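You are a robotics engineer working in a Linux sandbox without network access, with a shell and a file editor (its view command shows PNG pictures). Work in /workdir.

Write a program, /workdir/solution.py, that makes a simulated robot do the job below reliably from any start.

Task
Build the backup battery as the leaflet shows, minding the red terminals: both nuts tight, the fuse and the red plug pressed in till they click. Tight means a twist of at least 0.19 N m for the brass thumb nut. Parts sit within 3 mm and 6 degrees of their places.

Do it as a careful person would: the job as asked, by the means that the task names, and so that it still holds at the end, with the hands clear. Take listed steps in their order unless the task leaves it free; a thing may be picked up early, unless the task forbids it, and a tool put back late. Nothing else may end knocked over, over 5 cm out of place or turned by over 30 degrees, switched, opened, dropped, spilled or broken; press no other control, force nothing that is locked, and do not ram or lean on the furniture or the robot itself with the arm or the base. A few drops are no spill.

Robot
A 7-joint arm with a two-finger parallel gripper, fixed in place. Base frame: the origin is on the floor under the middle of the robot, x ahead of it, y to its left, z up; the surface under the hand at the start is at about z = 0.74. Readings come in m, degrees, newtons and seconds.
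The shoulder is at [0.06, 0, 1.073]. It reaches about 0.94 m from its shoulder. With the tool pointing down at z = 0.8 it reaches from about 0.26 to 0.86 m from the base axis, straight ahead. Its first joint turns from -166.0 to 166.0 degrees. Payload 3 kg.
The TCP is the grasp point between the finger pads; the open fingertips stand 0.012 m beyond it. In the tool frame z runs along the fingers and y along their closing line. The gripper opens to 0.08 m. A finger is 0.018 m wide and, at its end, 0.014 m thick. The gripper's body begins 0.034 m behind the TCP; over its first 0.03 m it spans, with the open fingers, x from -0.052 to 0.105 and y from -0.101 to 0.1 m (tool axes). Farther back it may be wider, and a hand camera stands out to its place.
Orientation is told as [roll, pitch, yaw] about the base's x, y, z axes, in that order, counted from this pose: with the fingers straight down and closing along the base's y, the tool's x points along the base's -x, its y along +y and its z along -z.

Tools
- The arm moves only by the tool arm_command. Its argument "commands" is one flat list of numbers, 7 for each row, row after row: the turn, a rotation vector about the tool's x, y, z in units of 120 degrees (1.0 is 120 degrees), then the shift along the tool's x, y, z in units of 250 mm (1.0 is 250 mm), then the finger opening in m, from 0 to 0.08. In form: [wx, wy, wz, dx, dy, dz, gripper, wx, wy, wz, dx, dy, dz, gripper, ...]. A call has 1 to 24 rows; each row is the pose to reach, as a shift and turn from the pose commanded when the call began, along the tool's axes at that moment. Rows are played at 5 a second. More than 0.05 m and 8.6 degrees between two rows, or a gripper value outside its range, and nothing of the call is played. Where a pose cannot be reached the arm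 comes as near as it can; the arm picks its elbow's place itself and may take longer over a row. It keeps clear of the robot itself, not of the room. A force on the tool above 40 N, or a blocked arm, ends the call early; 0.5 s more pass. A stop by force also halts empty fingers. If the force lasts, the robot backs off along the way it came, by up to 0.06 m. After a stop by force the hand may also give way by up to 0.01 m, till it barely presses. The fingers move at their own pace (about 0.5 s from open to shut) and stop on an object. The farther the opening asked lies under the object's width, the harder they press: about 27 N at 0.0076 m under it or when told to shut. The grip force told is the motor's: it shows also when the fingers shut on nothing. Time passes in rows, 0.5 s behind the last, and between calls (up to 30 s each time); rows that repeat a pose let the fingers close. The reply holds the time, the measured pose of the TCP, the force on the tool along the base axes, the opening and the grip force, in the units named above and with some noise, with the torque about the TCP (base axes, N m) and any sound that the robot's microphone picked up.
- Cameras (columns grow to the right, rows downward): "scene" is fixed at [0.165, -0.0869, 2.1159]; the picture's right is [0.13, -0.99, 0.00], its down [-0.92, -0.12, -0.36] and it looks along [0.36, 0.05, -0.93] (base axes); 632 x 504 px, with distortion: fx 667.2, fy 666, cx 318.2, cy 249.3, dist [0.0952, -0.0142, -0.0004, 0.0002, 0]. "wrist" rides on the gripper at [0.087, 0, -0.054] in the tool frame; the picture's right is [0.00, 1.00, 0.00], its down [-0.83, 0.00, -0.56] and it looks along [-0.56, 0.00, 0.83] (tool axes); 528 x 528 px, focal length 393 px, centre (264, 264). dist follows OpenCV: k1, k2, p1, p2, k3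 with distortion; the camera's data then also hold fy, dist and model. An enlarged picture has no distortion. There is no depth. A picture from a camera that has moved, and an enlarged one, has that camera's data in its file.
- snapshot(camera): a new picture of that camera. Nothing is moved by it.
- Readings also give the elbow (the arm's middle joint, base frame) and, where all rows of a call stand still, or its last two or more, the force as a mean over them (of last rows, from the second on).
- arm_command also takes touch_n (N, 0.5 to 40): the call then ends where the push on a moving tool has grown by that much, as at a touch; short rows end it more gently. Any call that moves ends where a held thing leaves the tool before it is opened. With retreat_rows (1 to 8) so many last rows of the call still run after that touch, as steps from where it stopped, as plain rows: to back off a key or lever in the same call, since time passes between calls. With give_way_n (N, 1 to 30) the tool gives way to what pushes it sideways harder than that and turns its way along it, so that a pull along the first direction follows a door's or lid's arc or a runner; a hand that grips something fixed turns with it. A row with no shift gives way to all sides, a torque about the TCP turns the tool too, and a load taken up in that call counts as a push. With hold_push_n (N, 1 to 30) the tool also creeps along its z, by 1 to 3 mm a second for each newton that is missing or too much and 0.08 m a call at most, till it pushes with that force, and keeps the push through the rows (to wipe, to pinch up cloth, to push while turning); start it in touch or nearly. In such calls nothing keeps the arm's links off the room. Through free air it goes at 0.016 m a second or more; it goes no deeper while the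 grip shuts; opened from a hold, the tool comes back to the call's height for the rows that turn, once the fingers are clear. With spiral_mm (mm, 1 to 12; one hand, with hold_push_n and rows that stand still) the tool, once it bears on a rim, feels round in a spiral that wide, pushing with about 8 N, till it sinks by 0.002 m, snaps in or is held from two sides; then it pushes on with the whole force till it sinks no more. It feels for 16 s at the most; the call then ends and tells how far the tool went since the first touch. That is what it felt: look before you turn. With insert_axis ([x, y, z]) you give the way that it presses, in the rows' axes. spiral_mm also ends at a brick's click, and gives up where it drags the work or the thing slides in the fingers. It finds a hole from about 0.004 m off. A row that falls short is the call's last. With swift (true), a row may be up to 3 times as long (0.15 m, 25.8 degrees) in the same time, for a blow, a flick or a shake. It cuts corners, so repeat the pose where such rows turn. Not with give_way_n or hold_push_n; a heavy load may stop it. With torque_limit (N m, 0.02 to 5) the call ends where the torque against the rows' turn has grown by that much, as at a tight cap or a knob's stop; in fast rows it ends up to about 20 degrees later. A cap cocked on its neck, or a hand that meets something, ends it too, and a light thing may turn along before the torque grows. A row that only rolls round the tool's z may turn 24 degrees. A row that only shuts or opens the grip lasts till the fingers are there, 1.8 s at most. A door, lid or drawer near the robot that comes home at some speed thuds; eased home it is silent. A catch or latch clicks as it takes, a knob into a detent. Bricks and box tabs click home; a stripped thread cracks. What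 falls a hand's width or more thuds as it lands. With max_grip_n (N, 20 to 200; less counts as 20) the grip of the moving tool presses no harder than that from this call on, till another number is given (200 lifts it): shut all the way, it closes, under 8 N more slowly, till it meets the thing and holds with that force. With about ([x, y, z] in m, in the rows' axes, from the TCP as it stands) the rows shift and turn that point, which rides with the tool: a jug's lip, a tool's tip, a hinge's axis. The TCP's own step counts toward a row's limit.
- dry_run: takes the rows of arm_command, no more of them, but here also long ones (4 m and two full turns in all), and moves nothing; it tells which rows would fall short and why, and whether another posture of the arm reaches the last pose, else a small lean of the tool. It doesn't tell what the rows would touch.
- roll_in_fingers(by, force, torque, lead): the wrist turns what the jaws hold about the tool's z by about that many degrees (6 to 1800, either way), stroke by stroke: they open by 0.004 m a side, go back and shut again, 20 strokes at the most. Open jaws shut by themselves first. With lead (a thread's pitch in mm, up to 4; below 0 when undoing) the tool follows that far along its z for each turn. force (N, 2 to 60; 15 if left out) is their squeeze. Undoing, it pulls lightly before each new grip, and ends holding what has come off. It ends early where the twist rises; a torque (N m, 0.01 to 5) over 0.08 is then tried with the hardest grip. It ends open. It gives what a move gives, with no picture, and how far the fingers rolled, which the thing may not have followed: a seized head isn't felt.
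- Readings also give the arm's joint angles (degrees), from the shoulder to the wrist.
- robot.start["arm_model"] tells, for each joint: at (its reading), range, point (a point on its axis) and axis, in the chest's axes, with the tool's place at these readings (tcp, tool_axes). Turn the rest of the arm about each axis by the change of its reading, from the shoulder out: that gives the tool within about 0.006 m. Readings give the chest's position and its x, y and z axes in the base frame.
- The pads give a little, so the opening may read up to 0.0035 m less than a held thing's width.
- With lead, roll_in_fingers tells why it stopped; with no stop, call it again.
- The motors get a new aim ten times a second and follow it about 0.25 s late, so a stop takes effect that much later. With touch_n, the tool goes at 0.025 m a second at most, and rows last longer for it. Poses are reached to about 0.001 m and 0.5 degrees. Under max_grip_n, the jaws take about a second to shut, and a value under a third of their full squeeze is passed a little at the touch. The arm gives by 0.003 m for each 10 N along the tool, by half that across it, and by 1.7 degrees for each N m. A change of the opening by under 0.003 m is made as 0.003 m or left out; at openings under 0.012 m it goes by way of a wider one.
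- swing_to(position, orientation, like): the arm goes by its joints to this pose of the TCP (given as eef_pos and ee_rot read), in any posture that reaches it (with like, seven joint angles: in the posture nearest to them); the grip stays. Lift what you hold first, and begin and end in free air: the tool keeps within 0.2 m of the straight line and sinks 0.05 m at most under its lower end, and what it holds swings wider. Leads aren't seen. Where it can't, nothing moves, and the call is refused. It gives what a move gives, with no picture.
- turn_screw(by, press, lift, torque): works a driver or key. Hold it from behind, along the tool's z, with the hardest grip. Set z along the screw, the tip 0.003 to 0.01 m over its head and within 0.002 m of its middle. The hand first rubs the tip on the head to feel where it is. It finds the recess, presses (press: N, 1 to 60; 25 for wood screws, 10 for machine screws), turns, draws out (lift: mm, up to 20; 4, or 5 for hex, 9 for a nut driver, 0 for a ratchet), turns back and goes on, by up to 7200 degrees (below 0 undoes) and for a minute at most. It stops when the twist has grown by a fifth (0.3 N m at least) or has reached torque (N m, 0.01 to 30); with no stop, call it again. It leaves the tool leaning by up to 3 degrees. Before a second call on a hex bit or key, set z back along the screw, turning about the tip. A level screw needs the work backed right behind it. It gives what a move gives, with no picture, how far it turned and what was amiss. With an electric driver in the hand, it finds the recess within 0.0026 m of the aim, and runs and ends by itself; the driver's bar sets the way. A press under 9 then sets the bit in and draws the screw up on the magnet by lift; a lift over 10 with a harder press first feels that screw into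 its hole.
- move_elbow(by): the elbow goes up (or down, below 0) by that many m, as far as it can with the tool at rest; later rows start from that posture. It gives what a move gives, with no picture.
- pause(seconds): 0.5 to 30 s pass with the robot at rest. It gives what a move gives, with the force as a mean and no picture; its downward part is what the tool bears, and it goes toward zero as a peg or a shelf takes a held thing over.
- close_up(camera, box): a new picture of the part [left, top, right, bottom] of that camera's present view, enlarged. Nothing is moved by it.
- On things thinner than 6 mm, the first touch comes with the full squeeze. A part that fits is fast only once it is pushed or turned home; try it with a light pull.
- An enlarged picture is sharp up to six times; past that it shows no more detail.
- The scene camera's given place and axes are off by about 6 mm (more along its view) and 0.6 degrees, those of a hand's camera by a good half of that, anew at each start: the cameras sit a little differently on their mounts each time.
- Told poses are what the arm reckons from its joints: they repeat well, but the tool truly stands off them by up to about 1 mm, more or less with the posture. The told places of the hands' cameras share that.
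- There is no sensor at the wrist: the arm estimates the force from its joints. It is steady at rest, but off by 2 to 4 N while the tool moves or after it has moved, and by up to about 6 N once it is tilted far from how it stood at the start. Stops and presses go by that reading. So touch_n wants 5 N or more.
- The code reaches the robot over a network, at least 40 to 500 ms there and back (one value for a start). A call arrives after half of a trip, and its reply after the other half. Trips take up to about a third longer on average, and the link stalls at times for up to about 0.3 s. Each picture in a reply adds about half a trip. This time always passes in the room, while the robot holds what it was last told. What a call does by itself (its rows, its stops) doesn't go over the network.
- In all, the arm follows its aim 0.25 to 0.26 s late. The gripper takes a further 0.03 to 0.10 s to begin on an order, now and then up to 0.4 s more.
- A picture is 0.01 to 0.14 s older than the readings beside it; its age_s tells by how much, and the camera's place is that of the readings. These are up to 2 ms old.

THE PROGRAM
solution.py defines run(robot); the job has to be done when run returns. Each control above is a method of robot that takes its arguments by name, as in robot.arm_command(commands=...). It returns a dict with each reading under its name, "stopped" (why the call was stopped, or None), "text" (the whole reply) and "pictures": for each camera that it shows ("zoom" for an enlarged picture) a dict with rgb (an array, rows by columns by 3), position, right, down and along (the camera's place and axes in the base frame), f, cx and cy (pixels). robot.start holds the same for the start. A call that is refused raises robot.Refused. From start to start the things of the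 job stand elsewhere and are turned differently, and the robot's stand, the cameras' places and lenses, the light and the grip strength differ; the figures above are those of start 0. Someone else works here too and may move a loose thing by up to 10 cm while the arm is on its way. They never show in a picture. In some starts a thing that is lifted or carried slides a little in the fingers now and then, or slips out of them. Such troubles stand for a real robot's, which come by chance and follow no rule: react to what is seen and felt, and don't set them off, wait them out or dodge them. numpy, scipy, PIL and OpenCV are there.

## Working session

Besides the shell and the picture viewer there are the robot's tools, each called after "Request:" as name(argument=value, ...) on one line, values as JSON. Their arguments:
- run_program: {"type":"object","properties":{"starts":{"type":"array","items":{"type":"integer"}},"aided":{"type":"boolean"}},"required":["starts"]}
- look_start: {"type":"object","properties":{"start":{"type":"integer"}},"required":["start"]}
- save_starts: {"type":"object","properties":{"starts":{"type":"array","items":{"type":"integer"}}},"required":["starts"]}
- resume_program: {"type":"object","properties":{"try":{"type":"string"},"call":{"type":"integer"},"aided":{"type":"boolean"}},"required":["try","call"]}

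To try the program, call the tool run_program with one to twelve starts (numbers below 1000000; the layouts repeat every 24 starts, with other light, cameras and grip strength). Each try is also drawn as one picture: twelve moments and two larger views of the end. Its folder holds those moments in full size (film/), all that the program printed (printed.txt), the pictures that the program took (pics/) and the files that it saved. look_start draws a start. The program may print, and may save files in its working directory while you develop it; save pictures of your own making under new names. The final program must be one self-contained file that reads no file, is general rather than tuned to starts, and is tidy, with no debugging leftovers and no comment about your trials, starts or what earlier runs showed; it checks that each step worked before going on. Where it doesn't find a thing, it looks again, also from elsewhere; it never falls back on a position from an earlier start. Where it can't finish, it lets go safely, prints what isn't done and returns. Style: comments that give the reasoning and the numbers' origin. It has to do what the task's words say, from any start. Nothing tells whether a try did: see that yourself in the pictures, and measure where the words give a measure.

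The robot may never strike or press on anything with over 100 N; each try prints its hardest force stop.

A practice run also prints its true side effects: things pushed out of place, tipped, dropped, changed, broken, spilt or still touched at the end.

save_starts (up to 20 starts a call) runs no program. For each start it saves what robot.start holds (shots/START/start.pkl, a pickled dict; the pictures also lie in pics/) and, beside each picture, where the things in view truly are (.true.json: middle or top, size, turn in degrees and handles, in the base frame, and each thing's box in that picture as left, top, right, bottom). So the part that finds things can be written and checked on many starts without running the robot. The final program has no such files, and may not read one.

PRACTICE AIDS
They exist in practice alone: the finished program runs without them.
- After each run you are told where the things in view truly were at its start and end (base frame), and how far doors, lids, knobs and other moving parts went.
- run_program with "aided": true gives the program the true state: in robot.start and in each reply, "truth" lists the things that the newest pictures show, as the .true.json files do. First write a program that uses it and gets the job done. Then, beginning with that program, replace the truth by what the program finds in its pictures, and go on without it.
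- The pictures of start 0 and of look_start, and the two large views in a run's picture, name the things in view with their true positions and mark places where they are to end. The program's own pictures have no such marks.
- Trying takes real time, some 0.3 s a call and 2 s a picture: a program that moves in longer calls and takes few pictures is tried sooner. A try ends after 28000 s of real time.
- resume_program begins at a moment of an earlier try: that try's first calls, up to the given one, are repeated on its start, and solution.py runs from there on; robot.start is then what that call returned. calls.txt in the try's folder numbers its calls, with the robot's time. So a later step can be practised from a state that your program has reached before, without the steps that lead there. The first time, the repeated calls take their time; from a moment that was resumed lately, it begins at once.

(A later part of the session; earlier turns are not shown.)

```bash
cd /workdir; cat src/i_plan.py
```

```text
# ---------------------------------------------------------------- the leaflet's steps

class Seat:
    """Where a part belongs: its pose in the frame's axes (mm), and the earlier parts that it fits to
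    (0 is the frame, 1 the first cell put in, and so on). At the height gate over the seat it first meets
    them; at the height stop it comes to rest, if it has to be screwed or pressed from there. aside is
    how far it keeps off a pillar till it is past that pillar's top."""

    def __init__(self, label, name, place, on, gate, stop=0, spin=0, aside=0):
        self.label, self.name, self.on, self.T = label, name, on, pose(rz(spin), np.array(place) * MM)
        self.gate, self.stop, self.aside = gate * MM, stop * MM, aside * MM

    def turned(self, spin):
        seat = copy.copy(self)
        seat.T = self.T @ pose(rz(spin))
        return seat


CELL_GATE, DIVIDER_GATE = 42.5 - FLOOR, FLOOR + 88 - RIB_TOP
LINK_Z, LID_Z, LINK_GATE = FLOOR + DISC_TOP, PILLAR_TOP + LID_TOP, POST_TOP - DISC_TOP
SEATS = [
    Seat("the frame", "frame", (0, 0, 0), (), 0),
    # Cells 1 and 3 have their red terminals at the back, then cells 2 and 4 have them in front.
    Seat("cell 1", "cell", (-1.5 * PITCH, 0, FLOOR), (0,), CELL_GATE, aside=2.5),
    Seat("cell 3", "cell", (0.5 * PITCH, 0, FLOOR), (0,), CELL_GATE),
    Seat("cell 2", "cell", (-0.5 * PITCH, 0, FLOOR), (0,), CELL_GATE, spin=180),
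    Seat("cell 4", "cell", (1.5 * PITCH, 0, FLOOR), (0,), CELL_GATE, spin=180, aside=1.8),
    Seat("the left divider", "divider", (-PITCH, 0, RIB_TOP), (1, 3), DIVIDER_GATE),
    Seat("the middle divider", "divider", (0, 0, RIB_TOP), (3, 2), DIVIDER_GATE),
    Seat("the right divider", "divider", (PITCH, 0, RIB_TOP), (2, 4), DIVIDER_GATE),
    Seat("the rear link", "link", (0, POST_Y, LINK_Z), (3, 2), LINK_GATE),
    Seat("the left front link", "link", (-PITCH, -POST_Y, LINK_Z), (1, 3), LINK_GATE),
    Seat("the right front link", "link", (PITCH, -POST_Y, LINK_Z), (2, 4), LINK_GATE),
    Seat("the lid", "lid", (0, 0, PILLAR_TOP), (0,), STUD_TOP - PILLAR_TOP),
    Seat("the left nut", "nut", (-STUD_X, 0, LID_Z), (0,), STUD_TOP - LID_Z, stop=6),
    Seat("the right nut", "nut", (STUD_X, 0, LID_Z), (0,), STUD_TOP - LID_Z, stop=6),
    Seat("the fuse", "fuse", (-SOCKET_X, 0, PILLAR_TOP + FUSE_SEAT - BLADE), (11,), BLADE, stop=6.5),
    Seat("the plug", "plug", (SOCKET_X, 0, PILLAR_TOP + PLUG_SEAT - PIN), (11,), PIN, stop=1.5),
]


def seat_pose(seat, built):
    """The seat as the parts that it fits to now stand."""
    poses = [built[k].T @ inv(SEATS[k].T) @ seat.T for k in seat.on]
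    T = between(poses[0], poses[-1], 0.5)
    return pose(tipping(T[:3, 2], UP) @ T[:3, :3], T[:3, 3])


# ---------------------------------------------------------------- choosing grips

HOVER = 0.09  # from this far over a grip the hand camera has the part in the middle of its picture
PUT_DOWN = {  # the ways that a part stays put on the bare table
    "cell": [np.eye(3), ry(90), ry(-90), rx(90), rx(-90)], "link": [np.eye(3), rx(90), rx(-90), rx(180)],
    "nut": [np.eye(3), rx(90), rx(-90), rx(180)], "lid": [rx(28), rx(90), rx(-90), rx(115), rx(-115)],
    "divider": [ry(90), ry(-90)], "fuse": [ry(90), ry(-90), rx(90), rx(-90)], "plug": [ry(108), ry(-108), rx(90), rx(-90)]}

ROOM_ON_HOLDER = Shape([block("table", 0, 0, 70, 44, 0, 20)])
SLOTS = {"fuse": (-SLOT_X, BLADE, 180), "plug": (SLOT_X, PIN, 30)}  # in the holder: place, depth, steps of turn


def ajar(width):
    """The least opening that frees a part; under 12 mm the jaws would go by way of a wider one.
    With no width, they stay shut to push."""
    return max(width + 5 * MM, 13 * MM) if width else 0.0


def way_up(tools):
    """The way out of a grip: as near to straight up as the pads' faces allow."""
    return unit(UP - tools[..., 2:3, 1] * tools[..., :3, 1])


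class Station:
    """A pose of a part, what each grip costs there (inf where it won't do), and the arm's postures.
    If it is in a seat, stop is how far over its final place."""

    def __init__(self, bench, part, T, grips, seat=None, stop=0.0, room=1 * MM):
        self.T, self.seat, self.stop = T, seat, stop
        self.rest, self.in_holder = self, False  # rest is the station that the part drops into when it is let go
        self.rise = HOVER
        if seat:  # so far over all that is built that a part which has slid in the fingers still clears it
            top = max(thing.corners[:, 2].max() for thing in bench.built)
            self.rise = top + 28 * MM - part.at(T).corners[:, 2].min()
        tools, kin = T @ grips.poses, bench.arm.kin
        self.costs, self.postures = np.full(len(tools), np.inf), np.zeros((len(tools), 7))
        gaps, ways = np.zeros(len(tools)), way_up(tools) * self.rise
        usable = (tools[:, 2, 2] < -0.15) & (np.abs(tools[:, 2, 1]) < 0.65)
        if seat:
            usable &= grips.costs < Grips.MAKESHIFT
        for width in np.unique(grips.widths):
            k = np.nonzero(usable & (grips.widths == width))[0]
            k = k[clearance(tools[k], hand(ajar(width)), [TABLE_TOP, part.at(T)], ways[k], 2 * MM) > room - 1 * MM]
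            gaps[k] = clearance(tools[k], hand(ajar(width)), bench.obstacles(part), ways[k], 7 * MM)
        k = np.nonzero(gaps > room)[0]
        if len(k):
            low, reached = kin.postures(tools[k])
            high, lifted = kin.solve(pose(p=ways[k]) @ tools[k], low, steps=20)
            # The robot picks its elbow's place itself, so the links are given 8 mm more room than the hand.
            gaps[k] = np.minimum(gaps[k], np.minimum(bench.arm_room(low), bench.arm_room(high)) - 8 * MM)
            lean = np.degrees(np.arccos(-tools[k, 2, 2].clip(-1)))
            cramped = (20 - np.minimum(kin.room(low), kin.room(high))).clip(0) / 14
            cost = (lean / 45) ** 2 + 2 * (1 - gaps[k] / (7 * MM)) ** 2 + 2 * cramped ** 2
            # One mishap may be chance; after more of them at much the same tool pose, others are preferred.
            cost += 2.5 * np.maximum(0, sum(alike(tools[k], mishap) for mishap in bench.mishaps) - 1)
            if seat:  # the camera has to see the battery past the load, and sees little if it is level with it
                over = shift(z=seat.gate - stop + 0.01)
                share = bench.in_sight([bench.built[n] for n in seat.on], over @ tools[k], part.at(over @ T))
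                cost += np.where(share > 0.04, 12 * (1 - share / 0.2).clip(0), np.inf)
                eyes = (tools[k] @ bench.camera)[:, 2, 3]
                cost += 2 * (eyes < tools[k, 2, 3] + 20 * MM) + 14 * (eyes < T[2, 3] + 5 * MM)
                cost += stop * {"divider": 100, "fuse": 800}.get(part.name, 0)
            self.costs[k], self.postures[k] = np.where(reached & lifted & (gaps[k] > room), cost, np.inf), high


class Planner:
    REGRIP, DEAD_END = 4, 100  # the costs of putting a part down: to take it anew, or with no way on

    def __init__(self, bench):
        self.bench, self.grips = bench, {name: grips_on(name) for name in FACES}

    def goals(self, part, seat, grips):
        """The stations where the part may be let go. A divider that is a third in its gap or more slides down
        the rest by itself. The fuse stands shakily till it is home, so the grip had better take it all the way."""
        T = seat_pose(seat, self.bench.built)
        stops = {"divider": (0, 0.025, 0.048), "fuse": (0, seat.stop)}.get(part.name, (seat.stop,))
        return [Station(self.bench, part, T @ shift(z=stop) @ twin, grips, seat, stop)
                for twin in TWINS[part.name] for stop in stops]

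    def handiness(self, part):
        """How good each of the bench's places is for the part: bare, at an easy reach, near the battery."""
        bench = self.bench
        places, radius = bench.places, np.linalg.norm(bench.places[..., :2], axis=2)
        free = np.min([bench.margin.clip(None, 0.15)] + [bench.distance_to(t) for t in bench.things if t is not part], 0)
        reach = 0.3 * np.abs(radius - 0.52) + 2 * (radius - 0.8).clip(0)
        return free - reach - 0.06 * np.linalg.norm(places - bench.built[0].middle, axis=2)

    def bare_spots(self, part):
        """The two best spots of the table."""
        places, merit, spots = self.bench.places, self.handiness(part), []
        for _ in range(2):
            spots.append(shift(*places.reshape(-1, 3)[merit.argmax()]))
            merit[np.linalg.norm(places - spots[-1][:3, 3], axis=2) < 0.15] = -1
        return spots

    def layovers(self, part, seat, grips, thorough=False):
        """Stations on bare spots, and on the way to a seat also where the hand can lean farther: on top of
        the wooden holder, in its slots, and for the round-pinned plug in its socket, turned any way."""
        bench, spots, stations, slots = self.bench, self.bare_spots(part), [], []
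        for holder in bench.named("holder") * bool(seat and part.name in ("fuse", "plug", "divider")):
            top = upright(holder.T) @ shift(z=holder.shape.size[2])
            if clearance(top @ shift(z=0.003), [Thing("air", ROOM_ON_HOLDER, np.eye(4))], bench.obstacles(part))[0] > 0:
                spots += [top] * (part.name != "plug")
                slots = self.in_holder(part, holder, grips) if part.name in SLOTS else []
        for spot, (k, rest) in itertools.product(spots, enumerate(PUT_DOWN[part.name])):
            if thorough and spot is spots[0]:
                stations += self.on_spot(part, spot, rest, grips, [(1, 0, 0), (-1, 0, 0), (0, 1, 0), (0, -1, 0)])
            elif k == 0 or angle_between(rest[2], part.T[2, :3]) < 60:
                stations += self.on_spot(part, spot, rest, grips)
        for other in [seat.turned(spin) for spin in range(30, 360, 30) if spin != 180 and seat is SEATS[-1]]:
            stations.append(Station(bench, part, seat_pose(other, bench.built) @ shift(z=4 * MM), grips, other, 4 * MM))
        return stations + slots

    def on_spot(self, part, spot, rest, grips, axes=()):
        """The part on its rest, turned every way, and tipped about the axes by less than would topple it."""
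        tips = [np.radians(0.7 * part.shape.toppling(rest, axis)) * np.array(axis) for axis in axes]
        stations = []
        for yaw in range(0, 360, 45):
            R = spot[:3, :3] @ rz(yaw) @ turn([(0, 0, 0)] + [tip for tip in tips if np.linalg.norm(tip) > 0.15]) @ rest
            poses = laid(part.shape, R, np.tile(spot[:2, 3], (len(R), 1)), spot[2, 3] - TABLE)
            stations += self.settling(part, poses, grips)
        return stations

    def in_holder(self, part, holder, grips):
        """The slots have 2 mm of play or more: a part that is in by 6 mm may lean by 16 degrees, and rights itself."""
        (x, depth, step), stations = SLOTS[part.name], []
        for yaw in range(0, 360, step):
            mouth = holder.T @ pose(rz(yaw), (x * MM, 0, holder.shape.size[2]))
            poses = [mouth @ shift(z=-3 * MM) @ pose(ry(tilt)) @ shift(z=-3 * MM) for tilt in (0, 8, -8, 16, -16)]
            stations += self.settling(part, [mouth @ shift(z=-depth * MM)] + poses, grips)[1:]
        for station in stations:
            station.in_holder = True
        return stations

    def settling(self, part, poses, grips):
        """Stations from all of which the part settles into the first."""
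        stations = [Station(self.bench, part, T, grips) for T in poses]
        for station in stations:
            station.rest = stations[0]
            station.costs += min(gap(station.T, poses[0])[1] / 8, 3)
        return stations

    def onward(self, stations, grips):
        """For each station and grip, the cost of the cheapest chain of grips from there to the seat."""
        left = np.array([0 if station.seat in SEATS else self.DEAD_END for station in stations])
        costs = np.array([station.costs for station in stations])
        leaving = np.array([station.rest.costs for station in stations])
        for _ in range(4):
            arriving = (costs + left[:, None]).min(0) + np.where(grips.costs < Grips.MAKESHIFT, grips.costs, np.inf)
            left = np.minimum(left, (leaving + arriving).min(1) + self.REGRIP)
        return costs + left[:, None]

    def plan(self, parts, seat):
        """Which of the parts to take, with which grip, and the station to take it to. Plain ways are
        tried first, then ways by the table, then all means on one part after the other. Empty if there is no way."""
        usual, best = self.grips[seat.name], (self.DEAD_END,)
        for effort, part in itertools.product(range(3), parts):
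            if best[0] < (0, 2 * self.REGRIP, self.DEAD_END)[effort]:
                break
            grips = usual + makeshift_grips(part) if effort == 2 else usual
            start = Station(self.bench, part, part.T, grips).costs + grips.costs
            if np.isinf(start.min()):
                continue
            needed = np.isfinite(start) | (grips.costs < Grips.MAKESHIFT) & (effort > 0)
            grips, start = grips.only(needed), start[needed]
            stations = self.goals(part, seat, grips) + (self.layovers(part, seat, grips, effort == 2) if effort else [])
            totals = start + self.onward(stations, grips)
            s, g = np.unravel_index(totals.argmin(), totals.shape)
            if totals[s, g] < best[0]:
                best = totals[s, g], part, grips.only([g]), stations[s]
        return best[1:]

    def within_grasp(self, part):
        return np.isfinite(Station(self.bench, part, part.T, self.grips[part.name] + makeshift_grips(part)).costs.min())

    def seat_open(self, part, seat):
        return any(np.isfinite(goal.costs.min()) for goal in self.goals(part, seat, self.grips[seat.name]))

    def workable(self, parts, seat):
        """Whether the hand has room both at one of the parts and at the seat."""
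        return any(map(self.within_grasp, parts)) and self.seat_open(parts[0], seat)

    def clearing(self, parts, seat):
        """Where there is no plan: one for taking a part, or else a neighbour that is in the way, to a bare spot."""
        bench, movers = self.bench, parts
        if not self.workable(parts, seat):
            movers = []
            for thing in [thing for thing in bench.things if thing.name in FACES and thing not in bench.built + parts]:
                if min(np.linalg.norm(thing.middle - other.middle) for other in parts + bench.built) < 0.17:
                    bench.things.remove(thing)
                    movers += [thing] * self.workable(parts, seat)
                    bench.things.append(thing)
        for part in movers:
            if all(np.linalg.norm((part.middle - spot[:3, 3])[:2]) > 0.03 for spot in self.bare_spots(part)):
                grips = self.grips[part.name] + makeshift_grips(part)
                stations = self.layovers(part, None, grips)
                ends = [station.costs for station in stations] + [np.full(len(grips.costs), self.DEAD_END)]
                totals = Station(bench, part, part.T, grips).costs + grips.costs + ends
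                s, g = np.unravel_index(totals.argmin(), totals.shape)
                if np.isfinite(totals[s, g]):
                    return part, grips.only([g]), (stations + [None])[s]
        return ()

    def shoves(self, part):
        """The pushes that there is room for, best first: each as the pose to push from, and the way.
        A short one may nudge other loose things along, for they may end up to 5 cm out of place."""
        bench, merit, options = self.bench, self.handiness(part), []
        others, fixed = bench.obstacles(part)[1:], bench.built + bench.named("leaflet")
        for angle in range(0, 360, 20):
            grips = shoving_grips(part, rz(angle)[:, 0], bench.rng)
            start = Station(bench, part, part.T, grips).costs + grips.costs
            grips, start = grips.only(np.isfinite(start)), start[np.isfinite(start)]
            for length in (0.025, 0.04, 0.08) * bool(len(start)):
                way = length * rz(angle)[:, 0]
                nudging, blocked = (clearance(shift(*0.4 * way), [part], things, 0.6 * way)[0] < -2 * MM
                                    for things in (others, fixed))
                if blocked or nudging and length > 0.04 or bench.margin[bench.place_of(part.middle + way)] < 0.05:
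                    break
                costs = start + Station(bench, part, shift(*way) @ part.T, grips).costs
                costs[clearance(part.T @ grips.poses, hand(0), others, way) < 1 * MM] = np.inf
                if np.isfinite(costs.min()):
                    cost = costs.min() + 3 * nudging - merit[bench.place_of(part.middle + way)] / 0.005
                    options.append((cost, grips.only([costs.argmin()]), way))
        return [option[1:] for option in sorted(options, key=lambda option: option[0])]

    def shoving(self, parts):
        """Where none of the parts can be gripped: a part, and a push after which it can, if there is one.
        With no such push, any that brings it to a better place."""
        fallback = ()
        for part in parts:
            T, merit = part.T, self.handiness(part)
            for grip, way in self.shoves(part)[:12]:
                part.T = shift(*way) @ T
                freed, part.T = self.within_grasp(part), T
                if freed:
                    return part, grip, way
                gain = merit[self.bench.place_of(part.middle + way)] - merit[self.bench.place_of(part.middle)]
                fallback = fallback or (part, grip, way) * bool(gain > 0.01)
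        return fallback

    def slide_grip(self, way):
        """The grip by which the battery can be slid along the way, if there is one and the way is free."""
        bench, grips = self.bench, sliding_grips()
        frame, others = bench.built[0], bench.obstacles(*bench.built)[1:]
        on_table = bench.margin[bench.place_of(frame.middle + way)] > 0.12
        others = [thing for thing in others if thing.lift < 4 * MM or thing.name not in FACES]  # not what rides on it
        if not on_table or clearance(shift(*unit(way) * 0.004), bench.built, others, way)[0] < 3 * MM:
            return None
        costs = grips.costs + Station(bench, frame, frame.T, grips).costs
        costs[clearance(frame.T @ grips.poses, hand(0.08), others, way) < 5 * MM] = np.inf
        costs[clearance(frame.T @ grips.poses, hand(0.065), bench.built[1:]) < 1 * MM] = np.inf
        with bench.supposing(way):
            costs += Station(bench, frame, frame.T, grips).costs
        return grips.only([costs.argmin()]) if np.isfinite(costs.min()) else None

    def make_room(self, enough, distances=(0.035, 0.07, 0.11)):
        """The shortest slide of the battery after which enough() holds: its grip and its way."""
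        toward_robot = -unit(self.bench.built[0].middle * (1, 1, 0))
        for distance, angle in itertools.product(distances, sorted(range(-150, 181, 30), key=abs)):
            way = distance * rz(angle) @ toward_robot
            grip = self.slide_grip(way)
            with self.bench.supposing(way):
                if grip and enough():
                    return grip, way
        raise Setback("the hand has no room")

    def recheck(self, station):
        """The station as it is for the grip that the hand now has on its load; None if that won't do there."""
        bench = self.bench
        grip = Grips(inv(bench.in_hand), [bench.width], [0])
        fresh = Station(bench, bench.held, station.T, grip, station.seat, station.stop, room=0)
        fresh.rest, fresh.in_holder = station.rest, station.in_holder
        return fresh if np.isfinite(fresh.costs[0]) else None

    def replan(self, seat, regrip):
        """The best station for the load as it is now held, or None; with regrip, one on the table if there is any."""
        bench, load = self.bench, self.bench.load()
        grips = Grips(inv(bench.in_hand), [bench.width], [self.REGRIP]) + self.grips[load.name]
        seat = seat if seat.name == load.name else None
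        for thorough in (False, True):
            stations = (self.goals(load, seat, grips) if seat else []) + self.layovers(load, seat, grips, thorough)
            totals = self.onward(stations, grips)[:, 0] + [2 * self.DEAD_END * bool(regrip and s.seat) for s in stations]
            station = np.isfinite(totals.min()) and self.recheck(stations[totals.argmin()])
            if station:
                return station
        return None
```

```bash
cd /workdir; cat src/h_bench.py
```

```text
# ---------------------------------------------------------------- what stands where

class Bench:
    """The things on the table, kept up to date from the hand camera, and the ways between them."""

    def __init__(self, arm):
        self.arm, self.optics, self.rng = arm, Optics(), np.random.default_rng(0)
        self.things = []  # all but the held one
        self.built = []  # those of them that make up the battery so far, the frame first
        self.held = self.in_hand = None
        self.width = 0.0  # of the held part between the pads
        self.load_edges = 1.0  # the share of its edges that were last found
        self.trusted = []  # things that seemed gone since the last grip, but were found in their places
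        self.mishaps = []  # the tool poses that were aimed at when something went amiss
        pictures = arm.robot.start["pictures"]
        self.lens = View(pictures["wrist"], self.optics)
        self.camera = inv(arm.T) @ self.lens.told
        # The fixed camera is aimed at the work, so it tells in which direction to look.
        eye, along = (np.array(pictures["scene"][key], float) for key in ("position", "along"))
        self.ahead = pose(rz(heading(eye + along * (TABLE - eye[2]) / along[2])))
        self.places = apply(self.ahead, np.stack(np.meshgrid(
            np.arange(0.15, 1.1, 0.007), np.arange(-0.7, 0.7, 0.007), [TABLE], indexing="ij"), -1)[:, :, 0])
        self.margin = None  # how far inside the table's edge the places lie

    def named(self, name):
        return [thing for thing in self.things if thing.name == name]

    def loose(self, *names):
        return [thing for thing in self.things if thing.name in names and thing not in self.built]

    def obstacles(self, *ignored):
        return [TABLE_TOP] + [thing for thing in self.things if thing not in ignored]

    def place_of(self, point):
        """The index of the place under the point."""
        distances = np.linalg.norm(self.places - point, axis=2)
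        return np.unravel_index(distances.argmin(), distances.shape)

    def distance_to(self, thing):
        """From each of the places to the thing's footprint."""
        sides = ConvexHull(thing.corners[:, :2]).equations
        return (self.places[..., :2] @ sides[:, :2].T + sides[:, 2]).max(-1)

    def load(self):
        return self.held.at(self.arm.T @ self.in_hand)

    def carried(self):
        return hand(self.arm.opening) + ([self.held.at(self.in_hand)] if self.held else [])

    def arm_room(self, postures):
        """For each posture, the least gap that the wrist and the forearm leave."""
        _, points, axes = self.arm.kin.forward(postures)
        y, gaps = axes[:, 5], []
        for link, z in ((WRIST, axes[:, 6]), (FOREARM, axes[:, 4])):
            poses = pose(np.stack([np.cross(y, z), y, z], -1), points[:, 5])
            gaps.append(clearance(poses, [Thing("arm", link, np.eye(4))], self.obstacles()))
        return np.minimum(*gaps)

    # ---- getting about

    def loft(self, T, q, floor):
        """The way up from T till nothing hangs lower than floor over the table: straight up as far as
        the arm reaches, then drawn in toward the robot. Returns two poses and the last one's posture."""
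        rise = max(0, TABLE + floor - min(apply(T, thing.corners)[:, 2].min() for thing in self.carried()))
        straight = pose(p=np.linspace(rise, 0, 12)[:, None] * UP) @ T
        drawn = pose(p=rise * UP - np.arange(0, 0.3, 0.02)[:, None] * unit(T[:3, 3] * (1, 1, 0))) @ T
        first = straight[self.arm.kin.solve(straight, q)[1].argmax()]
        postures, reached = self.arm.kin.solve(drawn, q, relax=0.2)
        return first, drawn[reached.argmax()], postures[reached.argmax()]

    def clear_between(self, *poses):
        poses = np.array(poses)
        return clearance(poses[:-1], self.carried(), self.obstacles(), np.diff(poses[:, :3, 3], axis=0)).min() > 0

    def travel(self, T, q):
        """Up, across by the joints, and down to T: as low as leaves 25 mm of room all the way."""
        arm = self.arm
        distance, angle = gap(arm.T, T)
        if distance < 0.06 and angle < 15 and np.abs(arm.q - q).max() < 40 and self.clear_between(arm.T, T):
            return self.go(T)
        for floor, detour in ((0.13, 0), (0.19, 0), (0.25, 0), (0.25, 0.1), (0.3, 0.15)):
            (a0, a1, qa), (b0, b1, qb) = self.loft(arm.T, arm.q, floor), self.loft(T, q, floor)
            stops = [(b1, qb)]
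            if detour:
                half = arm.kin.forward((qa + qb) / 2)[0][0]
                half[:3, 3] = unit(half[:3, 3] * (1, 1, 0)) * (0.62 - detour) + UP * max(a1[2, 3], b1[2, 3])
                postures, reached = arm.kin.solve(half, (qa + qb) / 2)
                stops = [(half, postures[0])] * int(reached[0]) + stops
            corners = [qa] + [posture for _, posture in stops]
            way = np.concatenate([np.linspace(*leg, 30) for leg in itertools.pairwise(corners)])
            room = min(clearance(arm.kin.forward(way)[0], self.carried(), self.obstacles()).min(), self.arm_room(way).min())
            if room < 25 * MM or not self.clear_between(b1, b0, T):
                continue
            if gap(arm.T, a1)[0] > 5 * MM:
                self.go(a0, a1)
            swung = all(arm.swing(*stop) for stop in stops)
            self.check_hold()
            if swung:
                return self.go(b0, T)
        raise Setback("no free way")

    def go(self, *goals):
        done = self.arm.move(*goals)
        self.check_hold()
        if not done:
            raise Setback(f"stopped on the way: {self.arm.state['stopped']}")
        if np.greater(gap(self.arm.T, goals[-1]), (0.01, 5)).any():
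            raise Setback("the arm fell short")

    def check_hold(self):
        """Fingers that have closed up have lost their part. It is looked for once it lies still."""
        if self.held and self.arm.opening < max(0.5 * MM, 0.3 * self.width):
            part = self.release()
            part.T = shift(z=-part.lift) @ part.T
            self.arm.set_jaws(0.06)
            self.recover(part)
            raise Setback(f"the {part.name} slipped out of the fingers")

    def hold(self, part, in_hand, width):
        self.things.remove(part)
        self.held, self.in_hand, self.width, self.load_edges = part, in_hand, width, 1.0
        self.trusted, part.views = [], []

    def release(self):
        """Count the held part among the things on the table again."""
        part, part.T = self.held, self.arm.T @ self.in_hand
        self.things.append(part)
        self.held, self.arm.tip = None, np.zeros(3)
        return part

    # ---- taking pictures

    def look(self, *details, wide=True):
        """A picture from where the hand is, and enlarged ones round each of the sets of points."""
        T, robot, side = self.arm.T, self.arm.robot, self.lens.size[0]
        cover = fingers(T, self.arm.opening) + ([self.load()] if self.held else [])
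        pictures = [robot.snapshot(camera="wrist")["pictures"]["wrist"]] if wide else []
        for points in details:
            uv = self.lens.pixels(apply(inv(T @ self.camera @ self.optics.mount), points)).clip(0, side)
            size = np.clip(np.ptp(uv, axis=0).max() * 1.1 + 30, side / 5, side)
            corner = np.clip((uv.min(0) + uv.max(0) - size) / 2, 0, side - size)
            if size < 0.8 * side or not pictures:
                box = np.r_[corner, corner + size].clip(0, side).tolist()
                pictures.append(robot.close_up(camera="wrist", box=box)["pictures"]["zoom"])
        return [View(picture, self.optics, cover) for picture in pictures]

    def in_sight(self, things, tools, load):
        """For each tool pose, the share of the things' surface that is in the picture and not behind the load."""
        cameras = tools @ self.camera
        points = np.vstack([apply(thing.T, thing.shape.patches[0][::6]) for thing in things])
        rays = points - cameras[:, None, :3, 3]
        seen = self.lens.inside(self.lens.pixels(rays @ cameras[:, :3, :3]))
        i, j = np.nonzero(seen)
        seen[i, j] = load.shape.cast(apply(inv(load.T), cameras[i, :3, 3]), rays[i, j] @ load.T[:3, :3])[0] > 1
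        return seen.mean(1)

    def vantage(self, point, distance, views=(), lowest=0.0):
        """Go where the camera has the point in plain sight, from another side than the views had."""
        R = np.array([rz(yaw) @ ry(lean) @ DOWN for yaw in range(0, 360, 20) for lean in (-12, 4, 20)] * 2)
        sight = self.camera[:3, :3] @ unit((0, -0.15, 1))  # above the picture's middle, clear of the fingers
        ranges = np.repeat((distance, distance + 0.07), len(R) // 2)
        eyes = point - R @ sight * ranges[:, None]
        poses = pose(R, eyes - R @ self.camera[:3, 3])
        q, usable = self.arm.kin.postures(poses)
        usable &= np.minimum(clearance(poses, self.carried(), self.obstacles()), self.arm_room(q)) > 28 * MM
        usable &= poses[:, 2, 3] > TABLE + lowest
        if not usable.any():
            raise Setback("no place to look from")
        others = [thing for thing in self.things if np.linalg.norm(thing.middle - point) > 15 * MM]
        cost = np.abs(q - self.arm.q).max(1) / 200 + 10 * ranges + 1000 * ~usable
        for k in np.nonzero(usable)[0]:
            cost[k] += 4 * hidden(point + 12 * MM * DIRECTIONS[:100:8], eyes[k], others).mean()
            cost[k] -= min([angle_between(eyes[k] - point, view.eye - point) for view in views] + [50]) / 25
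        self.travel(poses[cost.argmin()], q[cost.argmin()])

    def sweep(self, aside=0):
        """Pictures of the whole working area, on two arcs well above the leaflet's top (1 m)."""
        views = []
        for radius, height, lean, order in ((0.5, 1.17, 14, 1), (0.68, 1.14, 8, -1)):
            for azimuth in range(-40, 41, 20)[::order]:
                T = self.ahead @ pose(rz(azimuth + aside)) @ pose(ry(lean) @ DOWN, (radius, 0, height))
                q, reached = self.arm.kin.postures(T)
                if reached[0]:
                    self.travel(T, q[0])
                    views += self.look()
        return views

    def circle(self, point, count, distance=0.36):
        """Pictures of the point's surroundings from so many sides."""
        views = []
        for _ in range(count):
            self.vantage(point, distance, views, lowest=0.2)
            views += self.look()
        return views

    def scour(self):
        """Pictures of the whole table from new places, and of what the battery hides from those."""
        views = self.sweep(self.rng.uniform(-10, 10)) + self.circle(self.built[0].middle, 4, 0.4)
        self.place_leaflet(views)  # a falling part may have pushed it
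        return views

    # ---- finding things

    def paint(self, views, *ignored):
        for view in views:
            view.paint(thing for thing in self.things if thing not in ignored)

    def locate(self, thing, views, lead, rests, guesses=(), spreads=(3, 2, 1.2)):
        """Give the thing the best pose near the lead. Returns how well the colours (-1 to 1) and the
        edges (0 to 1) bear that out. The views have to be painted without it."""
        def fit(T):
            trial = thing.at(T)
            edges = settle(trial, views, [other for other in self.things if other is not thing], rests, spreads)
            score, area = (a[0] for a in agreement(thing.shape, trial.T[None], views))
            area = max(area, thing.shape.aspect)  # a sliver of the right colour proves little
            body = apply(trial.T, thing.shape.solids[0].corners)
            if thing.name in FACES and any(other.depth_of(body) > 3 * MM for other in self.built + self.named("leaflet")):
                score /= 3  # a part's body can't lie that deep in the battery, or in the leaflet that pictures it
            return edges * score, score / area, edges, trial.T

        poses = list(guesses)
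        for T in search(thing.shape, views, lead, self.rng, rests):
            if len(poses) < 4 and all(np.greater(gap(nearest_twin(thing.name, T, other), other), (0.02, 40)).any()
                                      for other in poses):
                poses.append(T)
        fits = [fit(T) for T in poses]
        if thing.name == "nut":  # its colours tell little of which way up it is
            fits.append(fit(max(fits, key=lambda result: result[0])[3] @ OVERTURNED))
        _, colours, edges, thing.T = max(fits, key=lambda result: result[0])
        if orient(thing, views):
            _, colours, edges, thing.T = fit(thing.T)
        return colours, edges

    def seek(self, thing, views, rests):
        """Look for the thing anywhere on the table or on the battery. The views have to be painted."""
        ceiling = (0.4 * self.margin).clip(0, 0.06)  # higher up, the room would show past the table's edge
        if self.built:
            ceiling[self.distance_to(self.built[0]) < 0.01] = 0.2
        if thing.name == "frame" and self.built:  # nobody moves it by more than 10 cm
            ceiling[self.distance_to(self.built[0]) > 0.1] = 0
        heights = np.arange(0.007, ceiling.max(), 0.014)
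        grid, finds = self.places[:, :, None] + heights[:, None] * UP, []
        best = list(leads(thing.shape, views, grid, heights < ceiling[..., None]))
        for lead in best[:6] + best[:2] * 4:  # the search goes by chance, so the best leads get more tries
            thing.views = nearest_views(views, lead, 4)
            colours, edges = self.locate(thing, thing.views, lead, rests)
            if colours > 0.2 and edges > 0.25:
                finds.append((colours * edges, thing.T, thing.views))
                if colours > 0.45 and edges > 0.38:
                    break
        if finds:
            _, thing.T, thing.views = max(finds, key=lambda find: find[0])
            for view in views:
                view.add(thing)
        return bool(finds)

    def gather(self, views, *names):
        for name in names:
            thing = Thing(name, SHAPES[name], np.eye(4))
            if self.seek(thing, views, RESTS[name]):
                self.things.append(thing)

    def place_leaflet(self, views):
        leaflets = self.named("leaflet")
        self.things = (find_leaflet(views) or leaflets) + [thing for thing in self.things if thing not in leaflets]

    def survey(self):
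        """Find everything. Large things come first, so that their pixels can't pass for small ones."""
        views = []
        for aside in (0, 10, -10):
            views += self.sweep(aside)
            self.optics.white = white_of(views)
            self.things = find_leaflet(views)
            self.paint(views)
            self.margin = table_margin(views, self.places)
            self.gather(views, "frame")
            self.built = self.named("frame")
            if self.built and self.named("leaflet"):
                break
        if not self.built:
            raise Setback("the frame is nowhere to be seen")
        views += self.circle(self.built[0].middle, 5, 0.3)
        self.calibrate(self.built, views)
        self.place_leaflet(views)
        self.paint(views)
        self.gather(views, *["cell"] * 4)
        self.calibrate([thing for thing in self.things if thing.T[2, 2] > 0.99], views)
        # The dividers hide each other and their rack, so all four are looked for as one.
        pieces = [Thing("divider", SHAPES["divider"], T) for T in RACK_SLOTS] + [Thing("rack", SHAPES["rack"], np.eye(4))]
        whole = Thing("rack", joined(pieces, np.eye(4)), np.eye(4))
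        if self.seek(whole, views, STANDING):
            for piece in pieces:
                piece.T, piece.views = whole.T @ piece.T, list(whole.views)
            self.things += pieces
        self.take_stock(views)

    def take_stock(self, views):
        """Look in the painted views for whatever isn't accounted for."""
        for name, count in STOCK.items():
            self.gather(views, *[name] * (count - len(self.named(name))))

    def reconsider(self, doubtful):
        """Look anew, from near by and all over the table, for these things and for any that are missing."""
        views = [view for thing in doubtful for view in self.circle(thing.middle, 3)] + self.scour()
        self.things = [thing for thing in self.things if thing not in doubtful]
        self.paint(views)
        self.things += [thing for thing in doubtful if self.seek(thing, views, RESTS[thing.name])]
        self.take_stock(views)

    def calibrate(self, things, views):
        """Fit the camera's mount: only with the right one do the things stand still from all sides."""
        for thing in things:
            thing.T = rested(thing, STANDING)[0]
        adjust(things, views, self.things, (4, 2.5, 1.5, 1, 0.7), ON_TABLE, calibrate=True)
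        self.paint(views)
        for thing in things:
            orient(thing, views)

    # ---- keeping up to date

    def shows(self, thing, views):
        """How well the painted views' colours bear the thing out (-1 to 1), and the share of it that they see."""
        score, area = (a[0] for a in agreement(thing.shape, thing.T[None], views, rivals=0))
        return score / (area + 1e-9), area / thing.shape.aspect

    def outlined(self, thing, views):
        """Whether the thing's edges are where they should be; they show even where glare washes its colour out."""
        others = [other for other in self.things if other is not thing]
        return adjust([thing.at(thing.T)], views, others, (1.5, 1), (1, 1, 1, 1, 1, 1)) > 0.35

    def recover(self, thing):
        """Find a thing that isn't where it was: look round its old place, then everywhere."""
        group = self.built if thing in self.built else [thing]
        if thing.name == "rack":  # the dividers that stand in it go with it
            group += [part for part in self.loose("divider") if gap(part.T, thing.T)[0] < 0.045 and part.T[2, 2] > 0.95]
        whole = thing
        if len(group) > 1 or thing in self.built:
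            whole = Thing(group[0].name, joined(group, group[0].T), group[0].T)
        for everywhere in (False, True):
            views = self.scour() if everywhere else self.circle(whole.middle, 3)
            known, self.things = self.things, [other for other in self.things if other not in group]
            self.paint(views)
            found, self.things = self.seek(whole, views, RESTS[whole.name]), known
            if found:
                return move_together(group, whole.T)
        if thing not in self.built:
            self.things.remove(thing)
        raise Setback(f"a {whole.name} is nowhere to be seen")

    def shift_battery(self, T):
        move_together(self.built, T)

    @contextmanager
    def supposing(self, way):
        """For planning: the battery as if it had been slid along the way."""
        T = self.built[0].T
        self.shift_battery(shift(*way) @ T)
        try:
            yield
        finally:
            self.shift_battery(T)

    def check_around(self, view, *ignored):
        """Someone may have moved things: whatever the view should show and doesn't is looked for."""
        self.paint([view])
        for thing in self.things:
            if thing.name != "leaflet" and thing not in self.built[1:] + self.trusted + list(ignored):
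                (colours, seen), old = self.shows(thing, [view]), thing.middle
                if seen > 0.4 and colours < 0 and not self.outlined(thing, [view]):
                    self.trusted.append(thing)
                    self.recover(thing)
                    raise Setback(f"a {thing.name} lies {np.linalg.norm(thing.middle - old):.3f} m from where it was")

    def review(self, point):
        """After a bump: see whether all round the point stands where it is thought to."""
        self.trusted, views = [], self.circle(point, 3)
        if np.linalg.norm(point - self.built[0].middle) < 0.25 and self.sight_battery(views) < 0.3:
            self.recover(self.built[0])
        for view in views:
            self.check_around(view)

    def inspect(self, part):
        """Fit a loose part closely from where the hand hovers."""
        views, old = self.look(part.corners), part.T
        self.check_around(views[0], part)
        self.paint(views + part.views, part)
        edges = settle(part, views, self.things, RESTS[part.name], (4, 2, 1))
        if edges < 0.5 and self.shows(part, views)[0] < 0.15:
            part.T = old
            self.recover(part)
            raise Setback(f"the {part.name} isn't where it was")
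        part.views = views + (part.views[:3] if gap(old, part.T)[0] < 4 * MM else [])
        edges = self.locate(part, part.views, part.middle, RESTS[part.name], [part.T], (2, 1.2, 0.7))[1]
        if edges < 0.33 and part not in self.trusted:
            self.trusted.append(part)
            self.recover(part)
            raise Setback(f"the {part.name} can't be made out from there")
        part.T = nearest_twin(part.name, part.T, old)

    def sight_load(self, views):
        """Fit the held part in the fingers. The pads square it up, but it may slide and swivel on them:
        unless it shows as well as before and in the same place, it is sought from other poses too."""
        T, load = self.arm.T, views[0].cover[2]

        def fit(start, *coarse):
            trial = load.at(start)
            if coarse:
                adjust([trial], views, self.things, coarse, (1.5, 8, 2, 5, 0.8, 5), T[:3, :3])
            return adjust([trial], views, self.things, (1.5, 0.8, 0.5), (1, 2, 1.5, 1.5, 0.6, 1.5), T[:3, :3]), trial.T

        for view in views:
            view.cover.remove(load)
        self.paint(views)
        edges, found = fit(load.T)
        fits = [fit(found @ OVERTURNED, 3, 2)] if load.name == "nut" else []
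        if edges < 0.93 * self.load_edges or gap(found, load.T)[0] > 1.5 * MM:
            fits += [fit(shift(z=-drop * MM) @ load.T) for drop in range(3, 19, 3)] + [fit(load.T, 3, 2)]
            fits += [fit(start, 3, 2) for start in search_held(load, views, T, self.rng)[:3]]
        _, edges, found = max([(1.06 * edges, edges, found)] + [(e, e, at) for e, at in fits], key=lambda result: result[0])
        self.load_edges, load.T = edges, found if edges > 0.3 else load.T
        self.in_hand = inv(T) @ load.T
        self.arm.tip = self.in_hand[:3, 3]
        for view in views:
            view.cover.append(load)

    def sight_holder(self, views):
        """Fit the holder, which only its slots tell end from end. Returns the share of its edges that were found."""
        holder = self.named("holder")[0]
        others = [thing for thing in self.things if thing is not holder]
        ways = [holder.at(rested(holder, STANDING)[0] @ pose(rz(spin))) for spin in (0, 180)]
        edges = [adjust([way], views, others, (3, 1.5, 0.8, 0.5), (0.1, 0.1, 3, 3, 3, 0.5)) for way in ways]
        turned = edges[1] > 1.1 * edges[0]
        holder.T = ways[turned].T
        if turned:
            raise Setback("the holder stands the other way round")
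        return edges[0]

    def sight_battery(self, views, closely=()):
        """Fit all that is built as one piece, then the parts with these numbers by themselves. The slack
        in height and tilt takes up the arm's own error in this posture, so that the fit is true as seen
        from the hand. Only where the edges don't bear out a small shift is a larger one tried."""
        frame, flat = self.built[0], rested(self.built[0], STANDING)[0]
        fits = []
        for spreads, slack in (((1.5, 0.8, 0.5), (0.1, 0.1, 0.4, 1, 1, 0.6)), ((5, 3, 1.5, 0.8, 0.5), ON_TABLE)):
            self.shift_battery(flat)
            fits.append((adjust(self.built, views, self.things, spreads, slack), frame.T))
            if fits[0][0] > 0.42:
                break
        edges, T = fits[-1] if fits[-1][0] > max(1.2 * fits[0][0], 0.35) else fits[0]
        self.shift_battery(T if edges > 0.2 else flat)
        for k in set(closely) - {0}:
            adjust([self.built[k]], views, self.things, (1, 0.6, 0.4), (0.3, 0.3, 0.7, 0.6, 0.6, 0.3))
        return edges
```

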